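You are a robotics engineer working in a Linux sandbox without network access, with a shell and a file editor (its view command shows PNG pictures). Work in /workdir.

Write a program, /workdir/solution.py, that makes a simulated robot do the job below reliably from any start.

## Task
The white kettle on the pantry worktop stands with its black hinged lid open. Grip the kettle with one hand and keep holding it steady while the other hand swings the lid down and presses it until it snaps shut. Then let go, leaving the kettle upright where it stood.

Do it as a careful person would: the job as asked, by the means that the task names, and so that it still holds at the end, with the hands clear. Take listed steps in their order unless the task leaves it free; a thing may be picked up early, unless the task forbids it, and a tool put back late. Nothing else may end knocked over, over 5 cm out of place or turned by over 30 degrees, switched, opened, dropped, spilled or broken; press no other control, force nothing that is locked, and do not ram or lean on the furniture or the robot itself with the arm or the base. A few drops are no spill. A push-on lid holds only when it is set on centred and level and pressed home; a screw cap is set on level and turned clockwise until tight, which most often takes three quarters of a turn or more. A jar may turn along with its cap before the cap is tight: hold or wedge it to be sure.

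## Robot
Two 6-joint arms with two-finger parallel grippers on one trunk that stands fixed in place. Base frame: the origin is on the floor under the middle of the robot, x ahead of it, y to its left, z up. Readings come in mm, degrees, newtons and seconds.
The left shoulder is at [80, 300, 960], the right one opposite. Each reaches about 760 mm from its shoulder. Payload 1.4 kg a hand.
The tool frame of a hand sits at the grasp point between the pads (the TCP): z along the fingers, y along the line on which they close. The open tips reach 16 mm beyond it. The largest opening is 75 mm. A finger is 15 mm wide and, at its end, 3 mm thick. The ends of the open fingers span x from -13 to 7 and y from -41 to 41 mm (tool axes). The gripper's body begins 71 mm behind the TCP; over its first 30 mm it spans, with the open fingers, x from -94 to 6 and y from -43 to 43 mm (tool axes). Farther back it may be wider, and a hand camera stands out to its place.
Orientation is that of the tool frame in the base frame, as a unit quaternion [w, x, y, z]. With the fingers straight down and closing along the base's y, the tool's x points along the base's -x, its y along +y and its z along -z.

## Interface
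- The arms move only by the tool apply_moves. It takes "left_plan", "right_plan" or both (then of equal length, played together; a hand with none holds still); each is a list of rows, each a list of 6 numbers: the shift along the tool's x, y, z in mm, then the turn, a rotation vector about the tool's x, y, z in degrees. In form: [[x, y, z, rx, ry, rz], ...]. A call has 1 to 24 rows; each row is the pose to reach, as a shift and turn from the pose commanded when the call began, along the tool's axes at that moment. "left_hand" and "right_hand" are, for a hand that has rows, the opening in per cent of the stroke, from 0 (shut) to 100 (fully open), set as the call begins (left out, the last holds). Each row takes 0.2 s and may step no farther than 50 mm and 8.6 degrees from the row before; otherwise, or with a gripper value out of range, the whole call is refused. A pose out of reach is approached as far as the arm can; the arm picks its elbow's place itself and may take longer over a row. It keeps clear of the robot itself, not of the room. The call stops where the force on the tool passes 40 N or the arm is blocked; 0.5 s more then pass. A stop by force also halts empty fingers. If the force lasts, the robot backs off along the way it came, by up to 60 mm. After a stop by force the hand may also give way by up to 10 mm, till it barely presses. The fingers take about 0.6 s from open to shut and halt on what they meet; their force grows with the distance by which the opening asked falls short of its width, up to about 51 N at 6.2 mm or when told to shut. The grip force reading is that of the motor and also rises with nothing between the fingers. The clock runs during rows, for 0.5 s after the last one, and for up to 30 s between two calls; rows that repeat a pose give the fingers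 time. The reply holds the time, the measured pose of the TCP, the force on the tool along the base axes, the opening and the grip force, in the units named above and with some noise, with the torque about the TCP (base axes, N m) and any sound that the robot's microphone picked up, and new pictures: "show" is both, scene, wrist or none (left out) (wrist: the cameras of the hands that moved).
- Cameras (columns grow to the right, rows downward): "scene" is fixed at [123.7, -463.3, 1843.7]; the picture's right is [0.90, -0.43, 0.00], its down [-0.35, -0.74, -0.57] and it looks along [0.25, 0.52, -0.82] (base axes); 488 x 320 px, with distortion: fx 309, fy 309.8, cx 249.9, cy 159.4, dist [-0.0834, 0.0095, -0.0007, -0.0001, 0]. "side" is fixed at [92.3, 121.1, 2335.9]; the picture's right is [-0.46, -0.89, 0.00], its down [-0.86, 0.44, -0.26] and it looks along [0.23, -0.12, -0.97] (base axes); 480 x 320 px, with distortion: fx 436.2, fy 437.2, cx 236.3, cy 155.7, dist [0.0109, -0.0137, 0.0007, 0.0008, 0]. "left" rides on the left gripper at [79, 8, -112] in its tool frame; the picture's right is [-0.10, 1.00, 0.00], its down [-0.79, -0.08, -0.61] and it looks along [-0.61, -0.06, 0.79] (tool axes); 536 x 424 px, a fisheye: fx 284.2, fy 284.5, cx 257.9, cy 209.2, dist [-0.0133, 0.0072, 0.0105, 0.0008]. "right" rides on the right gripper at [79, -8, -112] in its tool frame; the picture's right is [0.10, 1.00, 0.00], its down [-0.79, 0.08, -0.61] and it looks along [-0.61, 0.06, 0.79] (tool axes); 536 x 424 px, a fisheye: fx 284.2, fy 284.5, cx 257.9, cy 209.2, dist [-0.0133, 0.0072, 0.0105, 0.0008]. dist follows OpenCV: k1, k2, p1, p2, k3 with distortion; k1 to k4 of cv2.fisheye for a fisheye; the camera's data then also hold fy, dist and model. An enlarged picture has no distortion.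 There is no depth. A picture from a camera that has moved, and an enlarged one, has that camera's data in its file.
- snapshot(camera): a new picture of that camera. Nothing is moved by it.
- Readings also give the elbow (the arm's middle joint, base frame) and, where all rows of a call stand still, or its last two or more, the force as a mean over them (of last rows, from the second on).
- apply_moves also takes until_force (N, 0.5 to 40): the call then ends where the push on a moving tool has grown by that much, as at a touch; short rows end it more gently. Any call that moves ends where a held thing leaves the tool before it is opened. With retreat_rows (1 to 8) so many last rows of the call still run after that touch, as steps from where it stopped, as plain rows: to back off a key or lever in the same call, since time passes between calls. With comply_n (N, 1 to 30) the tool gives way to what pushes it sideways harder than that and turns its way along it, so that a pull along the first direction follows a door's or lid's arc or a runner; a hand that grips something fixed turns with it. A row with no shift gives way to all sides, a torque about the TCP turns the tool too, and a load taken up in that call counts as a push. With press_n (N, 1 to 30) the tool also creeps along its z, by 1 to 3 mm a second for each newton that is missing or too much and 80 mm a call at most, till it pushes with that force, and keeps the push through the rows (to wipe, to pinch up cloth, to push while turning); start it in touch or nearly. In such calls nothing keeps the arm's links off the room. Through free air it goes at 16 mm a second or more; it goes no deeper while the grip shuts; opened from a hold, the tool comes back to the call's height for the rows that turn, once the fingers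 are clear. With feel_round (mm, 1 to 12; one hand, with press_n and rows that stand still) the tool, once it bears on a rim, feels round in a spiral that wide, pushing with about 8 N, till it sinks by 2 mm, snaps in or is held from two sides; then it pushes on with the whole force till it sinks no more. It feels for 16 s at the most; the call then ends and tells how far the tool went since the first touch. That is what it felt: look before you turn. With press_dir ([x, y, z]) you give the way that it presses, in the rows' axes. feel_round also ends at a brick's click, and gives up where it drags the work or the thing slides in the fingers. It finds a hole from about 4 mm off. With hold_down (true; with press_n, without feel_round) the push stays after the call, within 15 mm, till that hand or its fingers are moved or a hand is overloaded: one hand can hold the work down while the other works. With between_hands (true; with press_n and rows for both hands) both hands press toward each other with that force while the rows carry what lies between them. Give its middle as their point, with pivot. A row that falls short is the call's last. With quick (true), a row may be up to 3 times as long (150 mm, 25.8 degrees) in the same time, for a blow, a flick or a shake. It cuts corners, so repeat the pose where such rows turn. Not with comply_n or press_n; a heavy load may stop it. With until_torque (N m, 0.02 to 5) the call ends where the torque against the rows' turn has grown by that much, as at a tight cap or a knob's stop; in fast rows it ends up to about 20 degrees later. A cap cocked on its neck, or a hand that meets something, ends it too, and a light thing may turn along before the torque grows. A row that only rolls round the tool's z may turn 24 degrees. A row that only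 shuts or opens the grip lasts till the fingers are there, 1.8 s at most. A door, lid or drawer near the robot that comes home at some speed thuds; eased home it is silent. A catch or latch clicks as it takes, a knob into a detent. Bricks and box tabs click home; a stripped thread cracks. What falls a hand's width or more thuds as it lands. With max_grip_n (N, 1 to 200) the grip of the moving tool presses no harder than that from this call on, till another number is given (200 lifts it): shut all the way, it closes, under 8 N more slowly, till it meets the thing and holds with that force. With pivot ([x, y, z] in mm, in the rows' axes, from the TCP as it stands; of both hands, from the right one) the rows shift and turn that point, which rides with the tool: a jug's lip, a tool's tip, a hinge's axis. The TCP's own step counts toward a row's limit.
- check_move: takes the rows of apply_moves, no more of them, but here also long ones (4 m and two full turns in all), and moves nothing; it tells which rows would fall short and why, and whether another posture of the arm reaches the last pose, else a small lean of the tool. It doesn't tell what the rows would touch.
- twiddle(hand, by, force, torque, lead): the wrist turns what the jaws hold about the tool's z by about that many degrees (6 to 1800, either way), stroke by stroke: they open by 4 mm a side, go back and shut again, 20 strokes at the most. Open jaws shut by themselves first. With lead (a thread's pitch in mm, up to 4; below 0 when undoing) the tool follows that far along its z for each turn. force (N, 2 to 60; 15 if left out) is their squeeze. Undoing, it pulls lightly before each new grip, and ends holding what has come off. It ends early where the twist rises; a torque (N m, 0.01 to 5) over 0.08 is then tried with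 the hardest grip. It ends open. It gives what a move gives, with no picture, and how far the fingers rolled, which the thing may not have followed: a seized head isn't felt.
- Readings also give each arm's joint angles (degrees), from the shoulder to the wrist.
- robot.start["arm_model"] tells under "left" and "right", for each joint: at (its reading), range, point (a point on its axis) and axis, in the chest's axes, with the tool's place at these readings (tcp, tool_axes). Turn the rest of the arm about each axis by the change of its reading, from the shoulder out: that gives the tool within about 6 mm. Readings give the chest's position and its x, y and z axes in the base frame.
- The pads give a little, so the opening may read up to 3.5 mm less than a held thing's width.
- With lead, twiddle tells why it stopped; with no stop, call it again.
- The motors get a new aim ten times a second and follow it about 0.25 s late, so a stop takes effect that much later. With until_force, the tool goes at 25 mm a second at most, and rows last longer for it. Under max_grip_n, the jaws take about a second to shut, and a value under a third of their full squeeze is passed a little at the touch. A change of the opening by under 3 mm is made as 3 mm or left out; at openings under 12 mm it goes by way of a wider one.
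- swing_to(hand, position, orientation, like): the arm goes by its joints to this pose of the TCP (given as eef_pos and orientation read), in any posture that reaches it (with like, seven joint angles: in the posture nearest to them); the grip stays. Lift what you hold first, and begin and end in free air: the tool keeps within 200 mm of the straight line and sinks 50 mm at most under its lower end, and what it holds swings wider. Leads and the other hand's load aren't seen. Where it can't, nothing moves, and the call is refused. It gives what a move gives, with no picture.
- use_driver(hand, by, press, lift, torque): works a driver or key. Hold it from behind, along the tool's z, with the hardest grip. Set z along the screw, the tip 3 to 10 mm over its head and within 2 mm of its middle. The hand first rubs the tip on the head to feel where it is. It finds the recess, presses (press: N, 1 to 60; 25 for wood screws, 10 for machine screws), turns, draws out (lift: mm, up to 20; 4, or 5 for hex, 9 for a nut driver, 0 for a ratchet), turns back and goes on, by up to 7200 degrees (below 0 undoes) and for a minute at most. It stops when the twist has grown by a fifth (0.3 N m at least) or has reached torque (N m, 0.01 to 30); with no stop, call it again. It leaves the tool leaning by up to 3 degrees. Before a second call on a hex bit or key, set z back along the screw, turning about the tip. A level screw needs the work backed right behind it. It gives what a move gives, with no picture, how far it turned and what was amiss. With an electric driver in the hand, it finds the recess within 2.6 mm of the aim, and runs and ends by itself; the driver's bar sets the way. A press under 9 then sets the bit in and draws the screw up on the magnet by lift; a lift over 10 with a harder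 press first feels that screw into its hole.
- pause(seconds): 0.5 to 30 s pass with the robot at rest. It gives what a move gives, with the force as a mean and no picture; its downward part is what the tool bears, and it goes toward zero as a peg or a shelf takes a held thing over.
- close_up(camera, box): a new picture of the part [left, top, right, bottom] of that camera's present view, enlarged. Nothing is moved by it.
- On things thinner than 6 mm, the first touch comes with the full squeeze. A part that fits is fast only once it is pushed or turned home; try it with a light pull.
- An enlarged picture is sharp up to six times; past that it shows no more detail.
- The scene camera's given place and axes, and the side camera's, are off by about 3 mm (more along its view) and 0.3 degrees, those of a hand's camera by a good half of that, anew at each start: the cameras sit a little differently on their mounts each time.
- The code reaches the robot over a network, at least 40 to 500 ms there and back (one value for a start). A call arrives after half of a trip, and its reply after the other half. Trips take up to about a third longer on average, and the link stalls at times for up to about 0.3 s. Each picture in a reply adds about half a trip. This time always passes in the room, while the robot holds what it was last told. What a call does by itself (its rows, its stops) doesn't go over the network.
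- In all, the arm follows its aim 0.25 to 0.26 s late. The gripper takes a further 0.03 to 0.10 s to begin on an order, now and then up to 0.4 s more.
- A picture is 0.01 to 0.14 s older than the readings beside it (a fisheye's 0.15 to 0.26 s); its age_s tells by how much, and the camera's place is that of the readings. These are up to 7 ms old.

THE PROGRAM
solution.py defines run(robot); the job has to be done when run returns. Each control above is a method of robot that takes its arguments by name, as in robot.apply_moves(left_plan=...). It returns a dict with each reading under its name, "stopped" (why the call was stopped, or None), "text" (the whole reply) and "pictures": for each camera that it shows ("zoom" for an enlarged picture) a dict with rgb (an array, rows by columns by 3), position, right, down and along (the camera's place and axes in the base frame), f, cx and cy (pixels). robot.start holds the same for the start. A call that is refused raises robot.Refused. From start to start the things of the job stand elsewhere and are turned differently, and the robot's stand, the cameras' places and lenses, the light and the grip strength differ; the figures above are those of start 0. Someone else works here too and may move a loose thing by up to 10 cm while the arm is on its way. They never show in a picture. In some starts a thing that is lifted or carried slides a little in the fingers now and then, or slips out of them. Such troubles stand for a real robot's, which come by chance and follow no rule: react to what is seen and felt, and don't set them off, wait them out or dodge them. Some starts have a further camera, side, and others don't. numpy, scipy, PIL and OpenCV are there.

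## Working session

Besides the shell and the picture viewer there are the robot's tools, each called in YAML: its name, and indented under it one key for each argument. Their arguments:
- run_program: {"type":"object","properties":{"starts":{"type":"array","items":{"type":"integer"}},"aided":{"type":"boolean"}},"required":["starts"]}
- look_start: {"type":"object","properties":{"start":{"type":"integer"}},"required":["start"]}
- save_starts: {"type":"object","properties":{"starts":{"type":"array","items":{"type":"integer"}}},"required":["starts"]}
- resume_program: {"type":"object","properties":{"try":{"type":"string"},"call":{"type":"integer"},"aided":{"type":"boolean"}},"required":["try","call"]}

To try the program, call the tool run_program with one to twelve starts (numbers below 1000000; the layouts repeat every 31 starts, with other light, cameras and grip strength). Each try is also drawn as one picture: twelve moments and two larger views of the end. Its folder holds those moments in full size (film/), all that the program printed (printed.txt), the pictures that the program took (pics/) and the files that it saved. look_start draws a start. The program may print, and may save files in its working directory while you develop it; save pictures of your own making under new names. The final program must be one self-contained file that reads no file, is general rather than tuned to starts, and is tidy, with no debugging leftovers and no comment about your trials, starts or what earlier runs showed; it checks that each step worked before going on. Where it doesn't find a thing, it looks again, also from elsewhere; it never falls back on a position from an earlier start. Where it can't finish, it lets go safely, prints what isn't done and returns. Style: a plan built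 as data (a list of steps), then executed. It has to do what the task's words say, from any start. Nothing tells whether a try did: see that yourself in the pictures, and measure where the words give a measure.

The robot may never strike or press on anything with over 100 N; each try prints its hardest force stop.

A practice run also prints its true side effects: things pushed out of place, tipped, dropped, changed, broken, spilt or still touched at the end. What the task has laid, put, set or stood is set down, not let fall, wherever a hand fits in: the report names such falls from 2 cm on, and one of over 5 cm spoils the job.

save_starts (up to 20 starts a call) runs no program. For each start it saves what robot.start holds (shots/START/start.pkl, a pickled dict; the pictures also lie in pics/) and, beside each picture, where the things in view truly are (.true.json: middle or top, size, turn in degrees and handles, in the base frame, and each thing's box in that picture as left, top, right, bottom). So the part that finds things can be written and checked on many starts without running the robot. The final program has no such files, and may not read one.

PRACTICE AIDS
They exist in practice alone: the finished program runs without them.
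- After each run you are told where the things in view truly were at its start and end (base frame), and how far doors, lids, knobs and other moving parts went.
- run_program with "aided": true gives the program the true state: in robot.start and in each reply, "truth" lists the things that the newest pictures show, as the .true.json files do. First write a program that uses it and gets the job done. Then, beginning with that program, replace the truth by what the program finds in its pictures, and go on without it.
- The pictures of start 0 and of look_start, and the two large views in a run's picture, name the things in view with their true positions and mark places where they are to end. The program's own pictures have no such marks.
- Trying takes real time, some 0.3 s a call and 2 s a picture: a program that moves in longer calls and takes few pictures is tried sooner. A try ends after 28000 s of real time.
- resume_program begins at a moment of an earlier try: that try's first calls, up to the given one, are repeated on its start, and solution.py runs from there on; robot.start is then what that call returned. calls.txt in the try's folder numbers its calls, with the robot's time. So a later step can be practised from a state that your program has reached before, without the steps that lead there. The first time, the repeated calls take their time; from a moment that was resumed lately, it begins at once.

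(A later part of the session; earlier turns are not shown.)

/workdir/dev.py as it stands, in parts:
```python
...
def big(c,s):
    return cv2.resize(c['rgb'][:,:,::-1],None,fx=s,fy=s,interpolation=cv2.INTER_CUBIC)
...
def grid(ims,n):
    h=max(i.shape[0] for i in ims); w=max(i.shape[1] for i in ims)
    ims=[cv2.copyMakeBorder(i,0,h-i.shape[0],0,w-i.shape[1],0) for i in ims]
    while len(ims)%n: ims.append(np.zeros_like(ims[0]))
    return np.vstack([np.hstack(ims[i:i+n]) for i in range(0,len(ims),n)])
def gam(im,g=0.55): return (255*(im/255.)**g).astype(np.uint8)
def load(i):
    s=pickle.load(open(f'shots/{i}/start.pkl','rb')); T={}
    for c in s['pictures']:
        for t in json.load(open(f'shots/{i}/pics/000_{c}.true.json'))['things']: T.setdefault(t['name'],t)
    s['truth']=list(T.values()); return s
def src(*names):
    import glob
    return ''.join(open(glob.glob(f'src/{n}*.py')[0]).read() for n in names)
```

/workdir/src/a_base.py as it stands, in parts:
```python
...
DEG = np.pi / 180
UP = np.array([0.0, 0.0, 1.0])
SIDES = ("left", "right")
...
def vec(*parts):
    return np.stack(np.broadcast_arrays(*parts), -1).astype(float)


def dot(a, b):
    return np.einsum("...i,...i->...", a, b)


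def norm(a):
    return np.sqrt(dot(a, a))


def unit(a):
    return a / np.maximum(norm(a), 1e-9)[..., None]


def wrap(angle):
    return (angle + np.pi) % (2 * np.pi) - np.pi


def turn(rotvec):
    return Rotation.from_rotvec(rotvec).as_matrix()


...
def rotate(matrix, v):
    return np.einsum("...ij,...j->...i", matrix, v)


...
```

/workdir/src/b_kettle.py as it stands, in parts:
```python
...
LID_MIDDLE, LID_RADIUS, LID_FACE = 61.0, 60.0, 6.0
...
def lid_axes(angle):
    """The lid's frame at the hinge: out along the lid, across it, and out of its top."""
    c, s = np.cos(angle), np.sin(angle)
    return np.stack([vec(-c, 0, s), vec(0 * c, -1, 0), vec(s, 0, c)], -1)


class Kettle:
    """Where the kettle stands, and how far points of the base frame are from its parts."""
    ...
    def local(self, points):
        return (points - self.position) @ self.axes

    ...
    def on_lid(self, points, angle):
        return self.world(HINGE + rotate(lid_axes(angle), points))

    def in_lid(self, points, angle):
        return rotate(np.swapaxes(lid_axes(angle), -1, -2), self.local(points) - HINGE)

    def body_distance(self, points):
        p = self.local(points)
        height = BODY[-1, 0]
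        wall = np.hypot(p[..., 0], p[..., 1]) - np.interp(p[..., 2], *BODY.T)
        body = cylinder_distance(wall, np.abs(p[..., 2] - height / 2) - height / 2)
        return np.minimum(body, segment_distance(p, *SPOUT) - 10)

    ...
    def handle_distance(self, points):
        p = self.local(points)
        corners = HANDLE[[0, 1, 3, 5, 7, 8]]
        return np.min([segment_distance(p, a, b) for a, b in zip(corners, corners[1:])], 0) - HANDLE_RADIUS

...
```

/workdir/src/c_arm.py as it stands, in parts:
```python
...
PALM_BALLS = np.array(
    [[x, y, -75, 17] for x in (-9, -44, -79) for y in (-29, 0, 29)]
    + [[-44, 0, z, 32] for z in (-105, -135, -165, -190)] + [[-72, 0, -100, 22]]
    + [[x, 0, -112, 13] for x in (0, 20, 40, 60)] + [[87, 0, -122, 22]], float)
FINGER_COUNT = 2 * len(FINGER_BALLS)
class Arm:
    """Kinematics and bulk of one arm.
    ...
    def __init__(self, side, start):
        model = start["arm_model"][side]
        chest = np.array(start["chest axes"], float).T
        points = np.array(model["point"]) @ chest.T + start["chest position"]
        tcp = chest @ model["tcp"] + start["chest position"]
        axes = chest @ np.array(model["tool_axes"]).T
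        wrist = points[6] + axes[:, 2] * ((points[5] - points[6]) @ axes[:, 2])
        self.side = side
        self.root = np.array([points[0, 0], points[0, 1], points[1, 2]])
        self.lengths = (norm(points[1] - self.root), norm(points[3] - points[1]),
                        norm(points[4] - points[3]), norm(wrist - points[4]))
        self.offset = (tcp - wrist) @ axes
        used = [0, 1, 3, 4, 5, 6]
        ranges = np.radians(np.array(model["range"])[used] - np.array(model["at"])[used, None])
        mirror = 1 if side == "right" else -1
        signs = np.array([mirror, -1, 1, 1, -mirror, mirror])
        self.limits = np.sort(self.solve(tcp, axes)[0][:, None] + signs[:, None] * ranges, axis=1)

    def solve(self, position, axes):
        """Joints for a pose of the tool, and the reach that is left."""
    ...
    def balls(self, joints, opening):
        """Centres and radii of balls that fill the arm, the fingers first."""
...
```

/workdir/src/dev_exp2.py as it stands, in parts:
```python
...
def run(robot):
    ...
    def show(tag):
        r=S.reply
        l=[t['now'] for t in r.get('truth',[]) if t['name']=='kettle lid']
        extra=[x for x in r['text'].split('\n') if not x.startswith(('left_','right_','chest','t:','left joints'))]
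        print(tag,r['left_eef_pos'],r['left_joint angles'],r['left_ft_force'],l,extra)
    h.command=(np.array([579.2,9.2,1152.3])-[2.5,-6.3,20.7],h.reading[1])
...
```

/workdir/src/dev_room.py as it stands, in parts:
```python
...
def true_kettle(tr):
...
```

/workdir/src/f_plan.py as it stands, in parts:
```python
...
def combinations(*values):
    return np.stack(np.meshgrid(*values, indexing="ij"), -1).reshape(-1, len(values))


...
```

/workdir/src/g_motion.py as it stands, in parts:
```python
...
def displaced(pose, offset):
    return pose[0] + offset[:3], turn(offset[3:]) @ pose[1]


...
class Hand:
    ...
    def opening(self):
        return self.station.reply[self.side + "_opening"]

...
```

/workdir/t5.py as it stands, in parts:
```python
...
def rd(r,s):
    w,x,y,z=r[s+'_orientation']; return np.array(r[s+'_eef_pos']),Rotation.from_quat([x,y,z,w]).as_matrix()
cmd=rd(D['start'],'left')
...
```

View /workdir/pics/z.png

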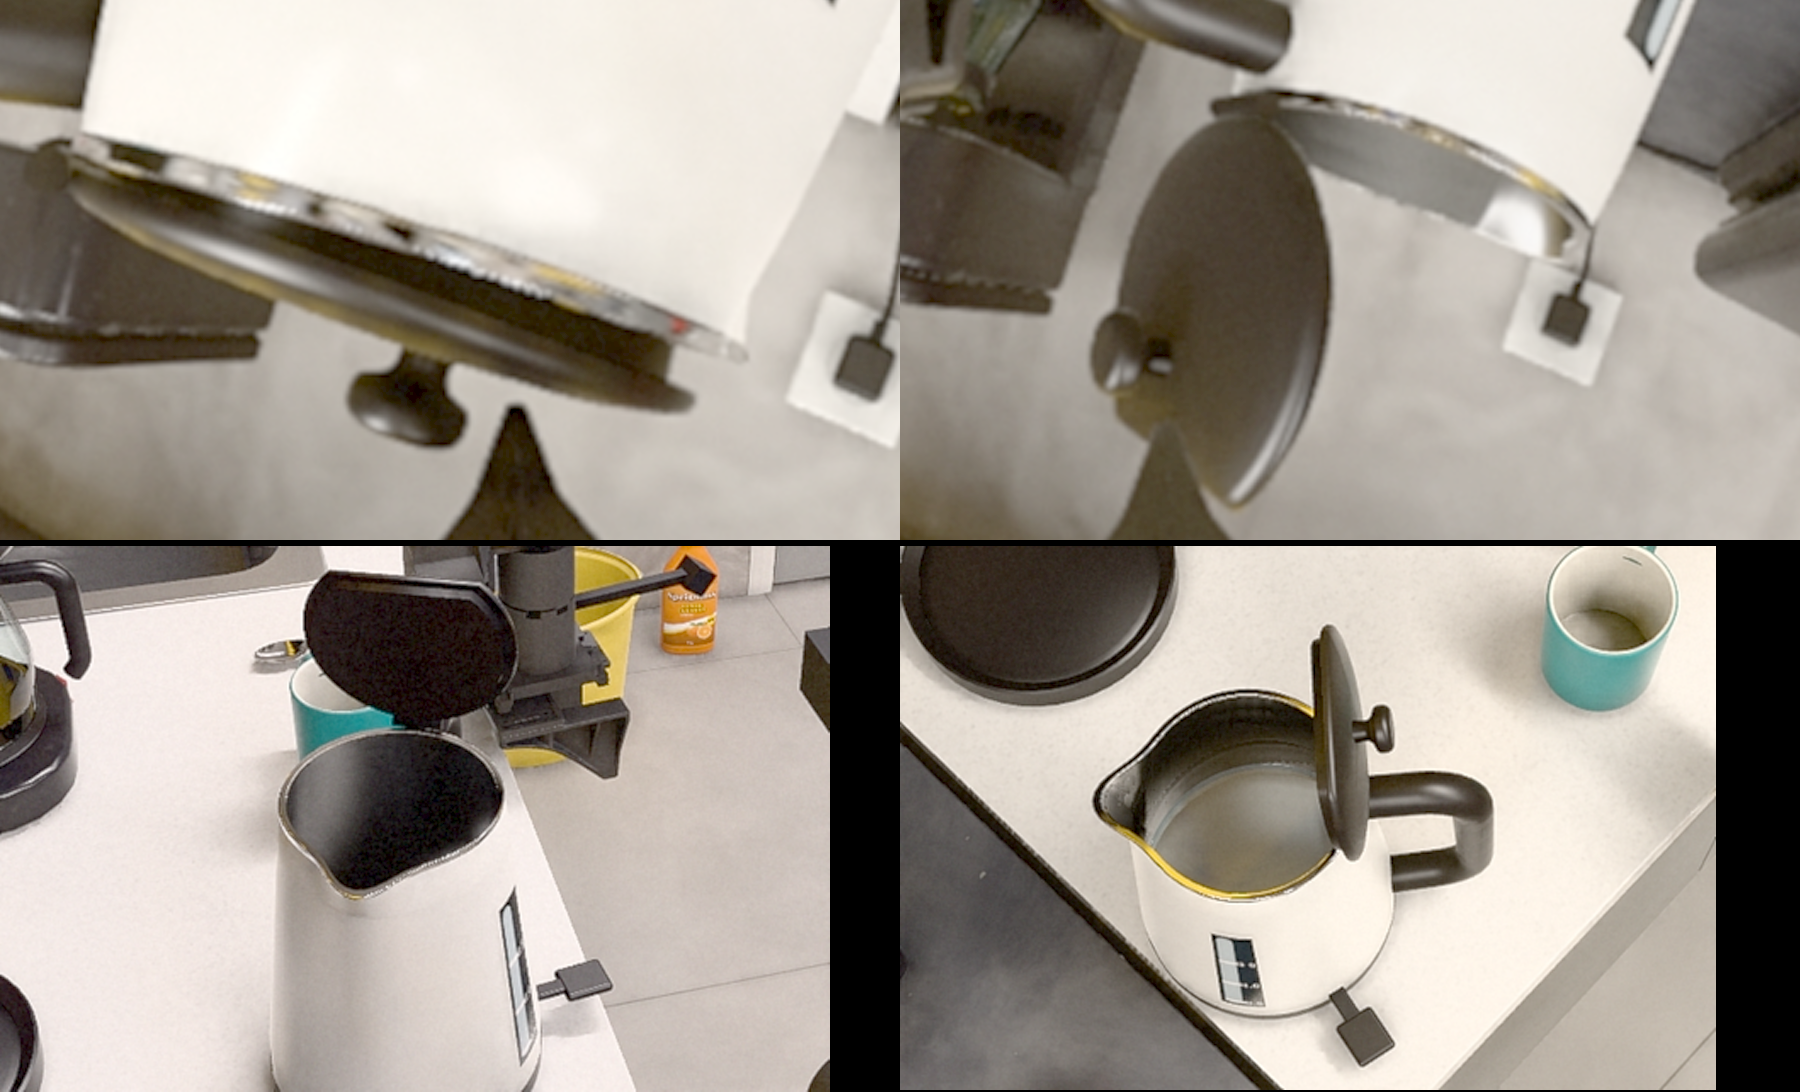

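```bash
cd /workdir; cat > src/d_shape.py <<'E'

# ---------------------------------------------------------------- the kettle's outline

SHAPE = dict(
    ring_r=78.0, ring_low=1.0, ring_top=12.0, r1=77.5, r2=73.0, r3=68.0, r4=64.0, r5=61.5,
    rim_low=191.0, rim_r=61.5, lip_r=58.5, lip_z=196.0, spout=16.0, spout_w=0.3,
    hx0=127.0, hx1=131.5, top_z=184.0, top_z1=184.0, low_z=43.0, low_z1=56.0, fil_top=27.0, fil_low=18.0, ha=10.5, hb=12.0,
    lid_s=61.0, lid_r=59.0, lid_cut=108.0, lid_n=0.0, lid_t=2.5, dome=7.0, skirt_r=54.0, skirt_n=-9.0,
    knob_s=74.4, knob_r=12.5, knob_n=23.6, knob_t=5.0,
    win_a=-105.0, win_w=10.5, win_low=35.0, win_top=140.0,
    sw_r0=96.0, sw_r1=124.0, sw_w=13.0, sw_z=23.0, sw_t=3.0, sw_a=-60.0)


def surface(points):
    """A grid of points, closed along its second axis, with outward normals."""
    along = np.gradient(points, axis=0)
    around = np.roll(points, -1, 1) - np.roll(points, 1, 1)
    normals = unit(np.cross(around, along))
    if dot(normals, points - points.mean(1, keepdims=True)).sum() < 0:
        normals = -normals
    return points, normals


def revolved(profile, count):
    around = np.linspace(0, 2 * np.pi, count, endpoint=False)
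    radius, height = np.asarray(profile, float).T[:, :, None]
    return vec(radius * np.cos(around), radius * np.sin(around), height)


def rounded(corners, radii, counts):
    """Points along a polyline whose corners are rounded off."""
    points, last = [], corners[0]
    for before, corner, after, radius, count in zip(corners, corners[1:], corners[2:], radii, counts):
        a, b = corner + radius * unit(before - corner), corner + radius * unit(after - corner)
        t = np.linspace(0, 1, 7, endpoint=False)[:, None]
        points += [np.linspace(last, a, count, endpoint=False), (1 - t) ** 2 * a + 2 * t * (1 - t) * corner + t * t * b]
        last = b
    return np.vstack(points + [np.linspace(last, corners[-1], counts[-1])])


def build(g):
    def wall(around, height, extra=0.0):
        radius = np.interp(height, [14, 60, 110, 155, 192], [g['r1'], g['r2'], g['r3'], g['r4'], g['r5']]) + extra
        radius = radius + g['spout'] * np.exp(-(wrap(around - np.pi) / g['spout_w']) ** 2) * np.clip((height - 150) / 46, 0, 1) ** 2
        return vec(radius * np.cos(around), radius * np.sin(around), height)

    around = np.linspace(0, 2 * np.pi, 96, endpoint=False)
    parts = {"body": surface(wall(around, np.linspace(20, 165, 30)[:, None]))}
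    line = rounded(np.array([[66, 0, g['top_z']], [g['hx0'] - 1.4, 0, g['top_z1']], [g['hx1'] + 0.8, 0, g['low_z1']], [82, 0, g['low_z']]]),
                   [g['fil_top'], g['fil_low']], [7, 22, 7])
    outward = np.cross(unit(np.gradient(line, axis=0)), [0, 1, 0])[:, None]
    section = revolved([[1, 0]], 24)
    parts["handle"] = surface(line[:, None] + g['ha'] * section[..., :1] * outward + g['hb'] * section * [0, 1, 0])
    r, n, t = g['lid_r'], g['lid_n'], g['lid_t']
    lid = revolved([[g['skirt_r'] - 3, g['skirt_n']], [g['skirt_r'] - 1, g['skirt_n']], [g['skirt_r'], g['skirt_n'] + 1], [g['skirt_r'], g['skirt_n'] + 3],
                    [r - 0.7 * t, n - t], [r - 0.2 * t, n - 0.6 * t], [r, n], [r - 0.3 * t, n + 0.7 * t]]
                   + [[u * (r - t), n + t + g['dome'] * (1 - u * u)] for u in (1, 0.9, 0.7, 0.45, 0.2)], 72)
    lid[..., 0] = np.minimum(lid[..., 0] + g['lid_s'], g['lid_cut'] - 0.8 * (r - norm(lid[..., :2])) * (norm(lid[..., :2]) > 45) - 9 * (norm(lid[..., :2]) <= 45))
    parts["lid"] = surface(lid)
    t = np.linspace(-1.3, 1.45, 8)
    parts["knob"] = surface(revolved(vec(g['knob_r'] * np.cos(t) ** 0.7, g['knob_n'] + g['knob_t'] * np.sin(t)), 20) + [g['knob_s'], 0, 0])
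    paddle = revolved(vec(1 - 0.15 * (1 - np.cos(t)), g['sw_t'] * np.sin(t)), 24)
    paddle[..., :2] *= (norm(paddle[..., :2]) / (paddle[..., :2] ** 8).sum(-1) ** 0.125)[..., None]
    paddle = paddle * [(g['sw_r1'] - g['sw_r0']) / 2, g['sw_w'], 1] + [(g['sw_r1'] + g['sw_r0']) / 2, 0, g['sw_z']]
    parts["switch"] = surface(paddle @ turn(UP * g['sw_a'] * DEG).T)

    def border(points, brighter, facing):
        return points, unit(np.gradient(points, axis=0)), np.broadcast_to(brighter, points.shape), np.broadcast_to(facing, points.shape)

    radial = vec(np.cos(around), np.sin(around), 0)
    middle, half = g['win_a'] * DEG, g['win_w']
    heights, across = np.linspace(g['win_low'] + 4, g['win_top'] - 4, 18), np.linspace(-0.7, 0.7, 3) * half
    facing, sideways = vec(np.cos(middle), np.sin(middle), 0), vec(-np.sin(middle), np.cos(middle), 0)
    borders = [("foot", border(g['ring_r'] * radial + g['ring_top'] * UP, UP, radial)),
               ("foot", border(g['ring_r'] * radial + g['ring_low'] * UP, -UP, radial)),
               ("rim", border(wall(around, g['rim_low'], g['rim_r'] - g['r5']), -UP, radial)),
               ("lip", border(wall(around, 196, g['lip_r'] - g['r5']) + UP * (g['lip_z'] - 196), radial, UP))]
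    borders += [("gauge", border(wall(middle, heights) + s * half * sideways, s * sideways, facing)) for s in (-1, 1)]
    borders += [("gauge", border(wall(middle, z) + across[:, None] * sideways, s * UP, facing)) for z, s in ((g['win_low'], -1), (g['win_top'], 1))]
    return parts, borders


SURFACES, BORDERS = build(SHAPE)
PARTS = ("body", "foot", "rim", "lip", "gauge", "handle", "switch", "lid", "knob")
AT_ORIGIN = Kettle([0, 0, 0], 0)


def silhouette(points, normals, eye):
    """Where a surface turns away from the eye: points and normals."""
    facing = dot(normals, eye - points)
    both = np.concatenate([points, normals], -1)
    found = []
    for a, b, fa, fb in ((both, np.roll(both, 1, 1), facing, np.roll(facing, 1, 1)),
                         (both[1:], both[:-1], facing[1:], facing[:-1])):
        cross = fa * fb < 0
        found.append(a[cross] + (fa[cross] / (fa[cross] - fb[cross]))[:, None] * (b[cross] - a[cross]))
    found = np.vstack(found)
    return found[:, :3], unit(found[:, 3:])


def hidden(points, eye, lid_angle):
    """Which points of the kettle's frame its own body, handle or lid hide from the eye."""
    rays = points[:, None] + np.geomspace(6, 220, 26)[:, None] * unit(eye - points)[:, None]
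    hit = np.minimum(AT_ORIGIN.body_distance(rays), AT_ORIGIN.handle_distance(rays)) < -3
    start, end = AT_ORIGIN.in_lid(points, lid_angle), AT_ORIGIN.in_lid(eye, lid_angle)
    share = start[:, 2] / (start[:, 2] - end[2])
    through = start + share[:, None] * (end - start)
    behind_lid = (share > 0) & (np.hypot(through[:, 0] - LID_MIDDLE, through[:, 1]) < LID_RADIUS - 3)
    return hit.any(1) | (behind_lid & (through[:, 0] < LID_END - 3))


def outline(eye, lid_angle, cull=True):
    """The edges seen from `eye`, in the kettle's frame: points, tangents, directions towards the
    brighter side, and the index of each one's part."""
    rows = []
    for name, (points, normals) in SURFACES.items():
        if name in ("lid", "knob"):
            points, normals = AT_ORIGIN.on_lid(points, lid_angle), normals @ lid_axes(lid_angle).T
        points, normals = silhouette(points, normals, eye)
        rows.append((points, unit(np.cross(normals, eye - points)), -normals if name == "body" else normals, name))
    for name, (points, tangents, brighter, facing) in BORDERS:
        seen = dot(facing, unit(eye - points)) > (0.3 if name == "lip" else 0.15)
        if name == "lip" and lid_angle < 30 * DEG:
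            seen[:] = False
        rows.append((points[seen], tangents[seen], brighter[seen], name))
    points, tangents, brighter = (np.vstack([row[i] for row in rows]) for i in range(3))
    parts = np.concatenate([np.full(len(row[0]), PARTS.index(row[3])) for row in rows])
    seen = ~hidden(points, eye, lid_angle)
    return points[seen], tangents[seen], brighter[seen], parts[seen]

E
sed -i 's/^LID_MIDDLE, LID_RADIUS, LID_FACE = .*/LID_MIDDLE, LID_RADIUS, LID_END, LID_FACE = 61.0, 59.0, 108.0, 6.0/' src/b_kettle.py
cat > src/e_sight.py <<'E'

# ---------------------------------------------------------------- seeing

class View:
    """One picture with its camera's model, and a mask of what the robot hides in it."""

    def __init__(self, picture):
        self.picture = picture
        self.position = np.asarray(picture["position"], float)
        self.axes = np.stack([picture["right"], picture["down"], picture["along"]], -1).astype(float)
        self.focal = np.array([picture["f"], picture.get("fy", picture["f"])], float)
        self.centre = np.array([picture["cx"], picture["cy"]], float)
        grey = picture["rgb"].astype(np.float32).mean(2)
        self.tone = cv2.GaussianBlur((grey / max(np.percentile(grey, 97), 40)) ** 0.7, (0, 0), 0.8).astype(np.float32)
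        self.usable = np.zeros(grey.shape, np.uint8)
        self.usable[3:-3, 3:-3] = 1
        if picture.get("model") == "fisheye":
            rows, columns = np.indices(grey.shape)
            self.usable[np.hypot(columns - self.centre[0], rows - self.centre[1]) > 1.05 * self.focal[0]] = 0

    def pixels(self, points):
        """Pixels of points given in the camera's frame."""
        x, y, z = np.moveaxis(points, -1, 0)
        model, k = self.picture.get("model"), self.picture.get("dist")
        if model == "fisheye":
            r = np.hypot(x, y) + 1e-9
            t = np.minimum(np.arctan2(r, z), 1.7)
            scale = t * (1 + t * t * (k[0] + t * t * (k[1] + t * t * (k[2] + t * t * k[3])))) / r
            return vec(x * scale, y * scale) * self.focal + self.centre
        x, y = x / np.maximum(z, 1), y / np.maximum(z, 1)
        if model == "radial":
            r2 = np.minimum(x * x + y * y, 1.5)
            scale = 1 + r2 * (k[0] + r2 * (k[1] + r2 * k[4]))
            x, y = (x * scale + 2 * k[2] * x * y + k[3] * (r2 + 2 * x * x),
                    y * scale + 2 * k[3] * x * y + k[2] * (r2 + 2 * y * y))
        return vec(x, y) * self.focal + self.centre

    def project(self, points):
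        return self.pixels((points - self.position) @ self.axes)

    def place(self, kettle):
        """The camera's pose in the kettle's frame."""
        return kettle.local(self.position), kettle.axes.T @ self.axes

    def lookup(self, image, pixels, layers=...):
        """The nearest values of an image, zero where the view is of no use."""
        height, width = self.usable.shape
        column = np.clip(np.rint(pixels[..., 0]), 0, width - 1).astype(int)
        row = np.clip(np.rint(pixels[..., 1]), 0, height - 1).astype(int)
        return image[layers, row, column] * self.usable[row, column]

    def shows(self, pixels):
        return self.lookup(self.usable, pixels) > 0

    def cover(self, centres, radii):
        """Masks the hull of some balls."""
        directions = unit(combinations(*[[-1, 0, 1]] * 3))
        points = ((centres[:, None] + radii[:, None, None] * directions).reshape(-1, 3) - self.position) @ self.axes
        points = points[points[:, 2] > 0.15 * norm(points)]
        if len(points) > 2:
            hull = cv2.convexHull(np.rint(np.clip(self.pixels(points), -3000, 3000)).astype(np.int32))
            cv2.fillConvexPoly(self.usable, hull, 0)

    def edge_maps(self, tolerance):
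        """For 16 directions, how clearly the picture brightens that way within `tolerance` pixels."""
        dx, dy = (cv2.Sobel(self.tone, cv2.CV_32F, *order, scale=0.125) for order in ((1, 0), (0, 1)))
        strength, direction = clearness(np.hypot(dx, dy)), np.arctan2(dy, dx)
        disc = cv2.getStructuringElement(cv2.MORPH_ELLIPSE, (2 * int(tolerance / 2) + 1,) * 2)
        maps = []
        for angle in np.arange(16) * np.pi / 8:
            aligned = np.clip((np.cos(direction - np.float32(angle)) - 0.82) / 0.12, 0, 1)
            maps.append(cv2.GaussianBlur(cv2.dilate(strength * aligned, disc), (0, 0), 0.4 * tolerance))
        return np.array(maps)


def clearness(slope):
    """From 0 for no edge to 1 for a plain one, by the change of tone in a pixel."""
    return np.clip((slope - 0.006) / 0.04, 0, 1)


def seen_from(camera, points):
    """Points of the kettle's frame in that of a camera posed in it; both may be batches."""
    return (points - camera[0][..., None, :]) @ camera[1]


class Edges:
    """The kettle's edges that a view should show from one pose of its camera, evenly spread."""

    def __init__(self, view, camera, lid_angle, spacing=4.0):
        points, tangents, brighter, parts = outline(camera[0], lid_angle)
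        pixels, ahead, aside = (view.pixels(seen_from(camera, points + d)) for d in (0, 0.2 * tangents, 0.2 * brighter))
        normals = unit((ahead - pixels)[:, ::-1] * [1, -1])
        normals *= np.where(dot(normals, aside - pixels) < 0, -1, 1)[:, None]
        self.bins = np.rint(np.arctan2(normals[:, 1], normals[:, 0]) * 8 / np.pi).astype(int) % 16
        cells = np.column_stack([pixels // spacing, self.bins // 4]).astype(np.int64) @ [1 << 24, 1 << 8, 1]
        keep = np.unique(cells, return_index=True)[1]
        self.view, self.points, self.parts = view, points[keep], parts[keep]
        self.pixels, self.normals, self.bins = pixels[keep], normals[keep], self.bins[keep]

    def projected(self, camera):
        return self.view.pixels(seen_from(camera, self.points))

    def match(self, reach):
        """Looks along each normal for the edge: its offset in pixels, and how clear it is."""
        offsets = np.arange(-reach - 1, reach + 1.01, 0.5)
        line = self.pixels[:, None] + offsets[:, None] * self.normals[:, None]
        tangents = (self.normals[:, ::-1] * [1, -1])[:, None]
        profile = np.mean([cv2.remap(self.view.tone, (line + s * tangents).astype(np.float32), None, cv2.INTER_LINEAR,
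                                     borderMode=cv2.BORDER_REPLICATE) for s in (-1, 0, 1)], 0)
        slope = profile[:, 2:] - profile[:, :-2]
        before, here, after = slope[:, :-2], slope[:, 1:-1], slope[:, 2:]
        peaks = (here >= before) & (here > after) & self.view.shows(line[:, 2:-2])
        merit = peaks * np.sqrt(np.maximum(here, 0)) * np.exp(-(offsets[2:-2] / reach) ** 2)
        best = np.arange(len(merit)), merit.argmax(1)
        curve = np.minimum(before[best] - 2 * here[best] + after[best], -1e-6)
        found = offsets[2:-2][best[1]] + 0.25 * np.clip((before[best] - after[best]) / curve, -1, 1)
        return found, clearness(here[best]) * peaks[best] * self.view.shows(self.pixels)

    def support(self, tolerance):
        """How well each edge point is borne out by the picture, and whether it can be seen."""
        found, clear = self.match(tolerance + 1.5)
        return np.sqrt(clear) * np.exp(-0.5 * (found / tolerance) ** 2), self.view.shows(self.pixels)


def align(views, cameras, guess, spread, lid_angle, reaches, start=None):
    """Fits parameters so that the kettle's edges meet those of the pictures.

    cameras(parameters) poses each view's camera in the kettle's frame. `guess` and `spread`
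    are the prior, and `reaches` the search width in pixels of each round.
    """
    x = np.array(guess if start is None else start, float)
    for reach in reaches:
        poses = [cameras(x + 1e-3 * step) for step in np.vstack([0 * x, np.diag(spread)])]
        rows, misses, weights = [], [], []
        for i, view in enumerate(views):
            edges = Edges(view, poses[0][i], lid_angle)
            found, clear = edges.match(reach)
            rows.append(np.column_stack([dot(edges.projected(pose[i]) - edges.pixels, edges.normals) * 1e3
                                         for pose in poses[1:]]))
            misses.append(found)
            weights.append(clear * 0.1)
        rows, misses, weights = np.vstack(rows), np.concatenate(misses), np.concatenate(weights)
        step, scale = np.zeros(len(x)), max(0.3 * reach, 0.8)
        for width in (3, 2, 1.5, 1, 1):
            trust = weights / (1 + ((misses - rows @ step) / (width * scale)) ** 2) ** 2
            step = np.linalg.solve(rows.T @ (trust[:, None] * rows) + np.eye(len(x)),
                                   rows.T @ (trust * misses) - (x - guess) / spread)
        x = x + step * spread
    return x


def agreement(views, cameras, lid_angle, tolerance=1.5):
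    """The support of the edge points that the views can see, and the part of each."""
    supports, parts = [], []
    for view, camera in zip(views, cameras):
        edges = Edges(view, camera, lid_angle)
        support, visible = edges.support(tolerance)
        supports.append(support[visible])
        parts.append(edges.parts[visible])
    return np.concatenate(supports), np.concatenate(parts)


def biased_camera(view, kettle, tcp, bias):
    """The pose in the kettle's frame of a hand's camera whose tool is off its reading by `bias`."""
    spin = turn(bias[..., 3:])
    return (kettle.local(tcp + bias[..., :3] + rotate(spin, view.position - tcp)), kettle.axes.T @ spin @ view.axes)


def find_bias(view, kettle, lid_angle, tcp, guess, spread):
    """How far a hand is off its reading, from its picture of the kettle: (bias, supports, parts)."""
    def cameras(bias):
        return [biased_camera(view, kettle, tcp, bias)]

    edges = Edges(view, cameras(guess)[0], lid_angle, spacing=9.0)
    maps = view.edge_maps(9)
    random = np.random.default_rng(0)
    trials = guess + spread * random.normal(size=(2500, 6))
    starts = [guess]
    for shrink in (0.3, 0.12, 0):
        scores = view.lookup(maps, edges.projected(cameras(trials)[0]), edges.bins).mean(1)
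        scores -= 0.004 * (((trials - guess) / spread) ** 2).sum(1)
        leaders = trials[np.argsort(-scores)[:25]]
        trials = np.vstack([leaders, np.repeat(leaders, 40, 0) + shrink * spread * random.normal(size=(1000, 6))])
        starts += list(leaders[:2 if shrink else 1])
    results = []
    for start in starts:
        bias = align([view], cameras, guess, spread, lid_angle, (14, 10, 7, 5, 4, 3), start)
        results.append((bias, *agreement([view], cameras(bias), lid_angle)))
    return max(results, key=lambda result: result[1].sum())

E
cat >> src/c_arm.py <<'E'
FINGER_ONE, FINGER_TWO = np.arange(FINGER_COUNT).reshape(2, -1)
LINKS = FINGER_COUNT + len(PALM_BALLS)
CONVEX_GROUPS = (FINGER_ONE, FINGER_TWO, FINGER_COUNT + np.arange(9), FINGER_COUNT + np.arange(9, 14),
                 FINGER_COUNT + np.arange(14, 19), LINKS + np.arange(3), LINKS + np.array([2, 4, 5, 6, 7, 8]),
                 LINKS + np.array([3, 4]), LINKS + np.array([3, 9, 10, 11, 12]))

E
cat > src/dev_vis.py <<'E'
def rd(r,s):
    w,x,y,z=r[s+'_orientation']; return np.array(r[s+'_eef_pos']),Rotation.from_quat([x,y,z,w]).as_matrix()
def masked(pic,reply,arms,k,own=None,bias={}):
    v=View(pic)
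    for s,a in arms.items():
        pose=rd(reply,s)
        if s!=own and s in bias: pose=displaced(pose,bias[s])
        C,r=a.balls(a.solve(*pose)[0],reply[s+'_opening'])
        for n,g in enumerate(CONVEX_GROUPS):
            if s==own and n>3: continue
            if s==own or k is None or norm(C[g]-v.position).min()<norm(k.position+100*UP-v.position)+60: v.cover(C[g],r[g]+(2 if s==own else 8))
    return v
def picture(v,cam,ang,s=1.2,text=''):
    im=dev.gam(dev.big(v.picture,s),.65)
    m=cv2.resize(v.usable,im.shape[1::-1],interpolation=cv2.INTER_NEAREST)==0; im[m]=im[m]*[1,.75,.75]
    e=Edges(v,cam,ang); sup,vis=e.support(1.5)
    for u,q,ok in zip((e.pixels+.5)*s-.5,sup,vis):
        if ok: cv2.circle(im,(int(round(u[0])),int(round(u[1]))),1,(0,int(255*min(1,1.5*q)),int(255*min(1,2*(1-q)))),-1)
    cv2.putText(im,text,(5,20),0,.6,(255,0,255),2); return im
def partsup(sup,parts): return ' '.join(f'{n[:3]}{sup[parts==i].mean():.2f}/{(parts==i).sum()}' for i,n in enumerate(PARTS) if (parts==i).any())
import dev
E
cat > t7.py <<'E'
from dev import *
import time
exec(src('a_','b_','c_','d_','e_','f_','g_','dev_room','dev_vis'))
D=pickle.load(open('runs/005_start10/log.pkl','rb')); L=D['log']; k=true_kettle(D['start']['truth']); arms={s:Arm(s,D['start']) for s in SIDES}
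ims=[]; reply=dict(D['start'])
for i,e in enumerate(L):
    reply.update(e['r'])
    for n,c in (e['r'].get('pictures') or {}).items():
        if (e['tag'],n) in (('ready','left'),('pre2','right'),('app0','right'),('lidpre','left'),('behind','left'),('a25','left')):
            ang=[t for t in e['r']['truth'] if t['name']=='kettle lid'][0]['now']*DEG
            t=time.time(); v=masked(c,reply,arms,k,n); tcp=rd(reply,n)[0]
            b,sup,parts=find_bias(v,k,ang,tcp,np.zeros(6),np.array([14,14,14,3*DEG,3*DEG,3*DEG]))
            print(e['tag'],b[:3].round(1),(b[3:]/DEG).round(1),round(sup.mean(),2),partsup(sup,parts),round(time.time()-t,1))
            ims.append(picture(v,biased_camera(v,k,tcp,b),ang,1.15,e['tag']))
cv2.imwrite('pics/z.png',grid(ims,3))
E
export OMP_NUM_THREADS=1 OPENBLAS_NUM_THREADS=1; python3 t7.py
```

```text
ready [ 0.1 -0.5 -7.1] [ 0.3  2.2 -1.1] 0.63 bod0.42/31 foo0.93/43 rim0.61/14 gau0.65/33 han0.63/38 swi0.16/15 0.3
pre2 [-5.1 -0.6  1. ] [-0.7 -2.4  1.5] 0.61 bod0.59/58 foo0.61/62 rim0.79/18 han0.63/86 swi0.55/11 lid0.55/52 kno0.60/19 0.3
app0 [-5.6 -1.   0.4] [-1.4 -0.9  1.3] 0.53 bod0.51/52 foo0.52/62 rim0.46/18 han0.49/85 swi0.79/14 lid0.69/20 0.3
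lidpre [  5.2   8.5 -26.6] [ 2.3  1.8 -0.1] 0.64 bod0.74/25 rim0.80/28 gau0.60/18 han0.05/17 lid0.74/64 kno0.53/19 0.3
behind [  5.6   3.  -25.3] [2.5 2.3 1.1] 0.59 bod0.66/20 rim0.71/31 gau0.12/13 han0.02/19 lid0.71/71 kno0.93/11 0.3
a25 [  5.4   4.1 -24. ] [ 1.5  2.8 -0.8] 0.56 bod0.40/16 rim0.88/30 gau0.23/5 han0.04/16 lid0.53/50 kno0.77/23 0.3
```

View /workdir/pics/z.png

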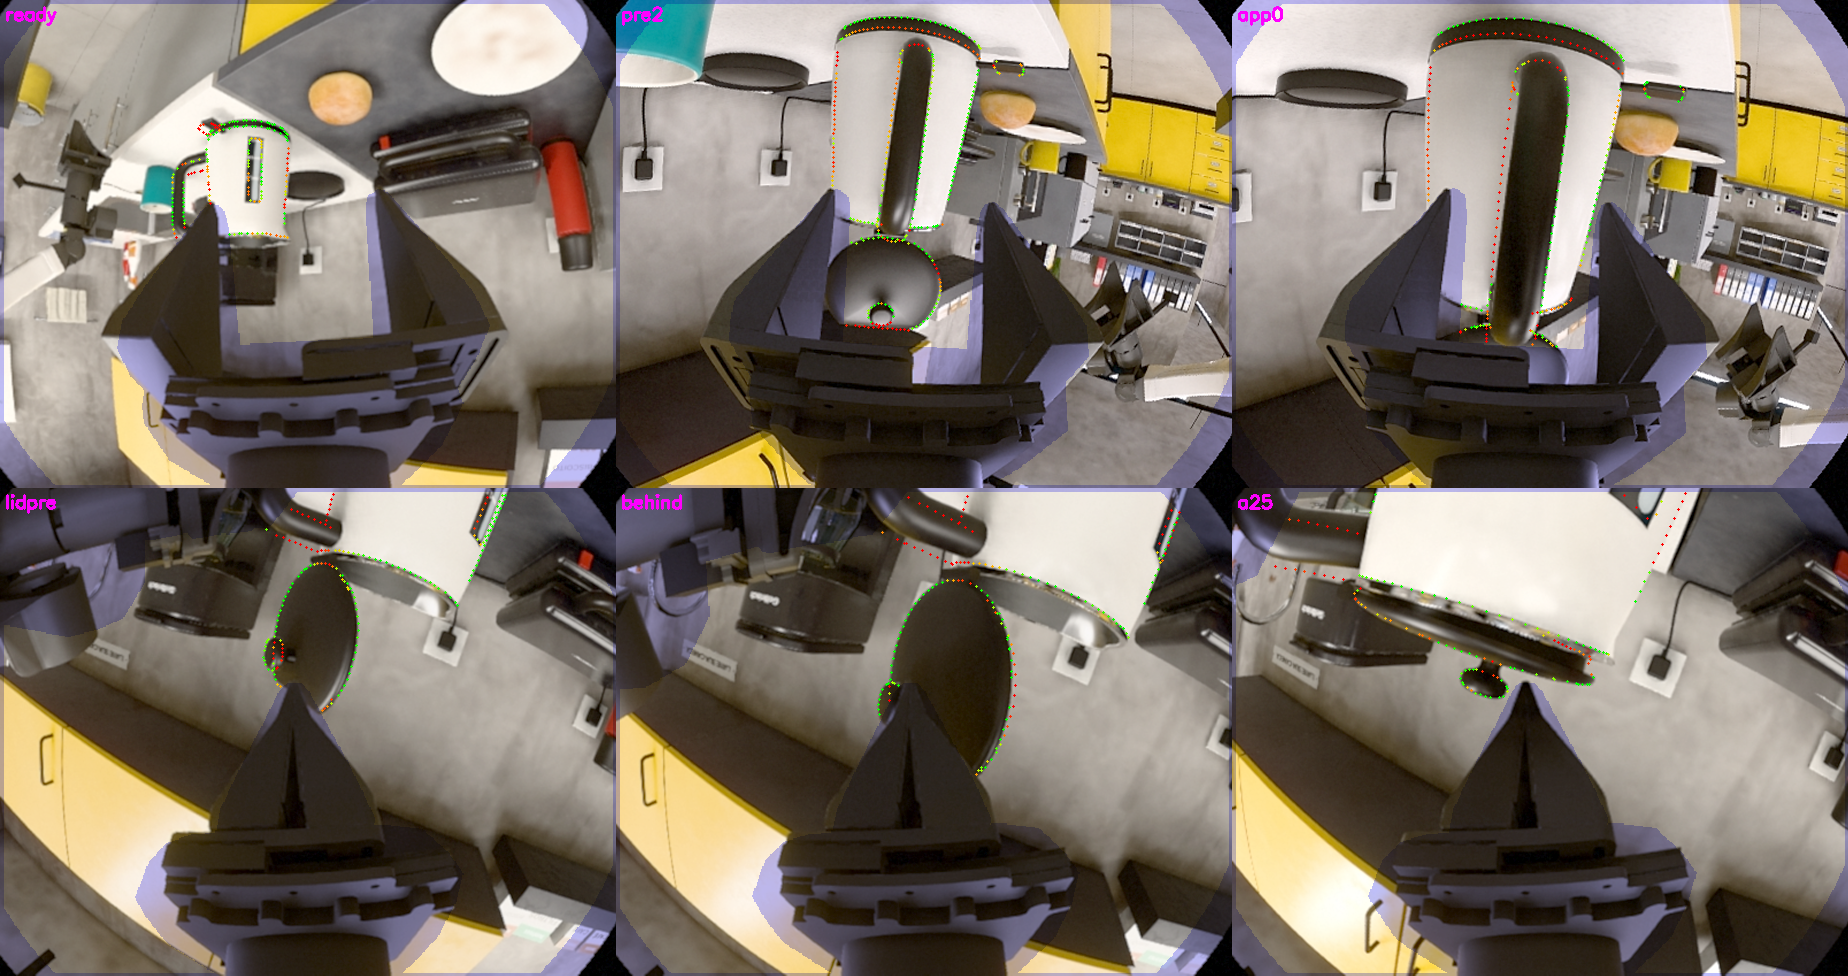

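```bash
cd /workdir; ls -la . src runs; wc -l src/*.py
```

```text
.:
total 108
drwxr-xr-x  7 agent agent  4096 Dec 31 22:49 .
drwxr-xr-x 22 root  root   4096 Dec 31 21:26 ..
-rw-r--r--  1 agent agent  2271 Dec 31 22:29 a.txt
-rw-r--r--  1 agent agent  2144 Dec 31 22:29 b.txt
-rw-r--r--  1 agent agent  2175 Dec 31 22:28 dev.py
-rw-r--r--  1 agent agent   602 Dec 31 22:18 mont.py
drwxr-xr-x  2 agent agent  4096 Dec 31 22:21 pics
drwxr-xr-x 13 agent agent  4096 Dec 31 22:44 runs
drwxr-xr-x 33 agent agent  4096 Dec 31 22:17 shots
-rw-r--r--  1 agent agent 25435 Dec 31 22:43 solution.py
drwxr-xr-x  2 agent agent  4096 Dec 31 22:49 src
drwxr-xr-x  3 agent agent  4096 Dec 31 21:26 start0
-rw-r--r--  1 agent agent  1118 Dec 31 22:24 t1.py
-rw-r--r--  1 agent agent  1122 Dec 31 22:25 t2.py
-rw-r--r--  1 agent agent   831 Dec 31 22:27 t3.py
-rw-r--r--  1 agent agent  1256 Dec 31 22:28 t4.py
-rw-r--r--  1 agent agent  1694 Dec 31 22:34 t5.py
-rw-r--r--  1 agent agent   448 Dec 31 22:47 t6.py
-rw-r--r--  1 agent agent  1009 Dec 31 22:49 t7.py
-rw-r--r--  1 agent agent   677 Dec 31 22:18 tab.py

runs:
total 52
drwxr-xr-x 13 agent agent 4096 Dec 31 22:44 .
drwxr-xr-x  7 agent agent 4096 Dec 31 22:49 ..
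drwxr-xr-x  4 agent agent 4096 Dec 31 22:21 003_start22
drwxr-xr-x  4 agent agent 4096 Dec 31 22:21 003_start4
drwxr-xr-x  4 agent agent 4096 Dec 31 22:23 004_start10
drwxr-xr-x  4 agent agent 4096 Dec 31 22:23 004_start13
drwxr-xr-x  4 agent agent 4096 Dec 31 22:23 004_start18
drwxr-xr-x  4 agent agent 4096 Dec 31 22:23 004_start4
drwxr-xr-x  4 agent agent 4096 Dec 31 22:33 005_start10
drwxr-xr-x  4 agent agent 4096 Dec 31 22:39 006_start10
drwxr-xr-x  4 agent agent 4096 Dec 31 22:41 007_start10
drwxr-xr-x  4 agent agent 4096 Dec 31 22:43 008_start10
drwxr-xr-x  4 agent agent 4096 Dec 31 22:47 009_start10

src:
total 76
drwxr-xr-x 2 agent agent  4096 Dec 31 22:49 .
drwxr-xr-x 7 agent agent  4096 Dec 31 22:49 ..
-rw-r--r-- 1 agent agent  2073 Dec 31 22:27 a_base.py
-rw-r--r-- 1 agent agent  2869 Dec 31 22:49 b_kettle.py
-rw-r--r-- 1 agent agent  5865 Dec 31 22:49 c_arm.py
-rw-r--r-- 1 agent agent  7741 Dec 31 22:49 d_shape.py
-rw-r--r-- 1 agent agent  2944 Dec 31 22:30 dev_exp1.py
-rw-r--r-- 1 agent agent  2255 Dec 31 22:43 dev_exp2.py
-rw-r--r-- 1 agent agent  1158 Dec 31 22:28 dev_room.py
-rw-r--r-- 1 agent agent  1221 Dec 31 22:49 dev_vis.py
-rw-r--r-- 1 agent agent 10035 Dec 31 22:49 e_sight.py
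-rw-r--r-- 1 agent agent  7430 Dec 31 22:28 f_plan.py
-rw-r--r-- 1 agent agent  5358 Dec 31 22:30 g_motion.py
   73 src/a_base.py
   70 src/b_kettle.py
  104 src/c_arm.py
  130 src/d_shape.py
   55 src/dev_exp1.py
   41 src/dev_exp2.py
   22 src/dev_room.py
   21 src/dev_vis.py
  190 src/e_sight.py
  154 src/f_plan.py
  132 src/g_motion.py
  992 total
```

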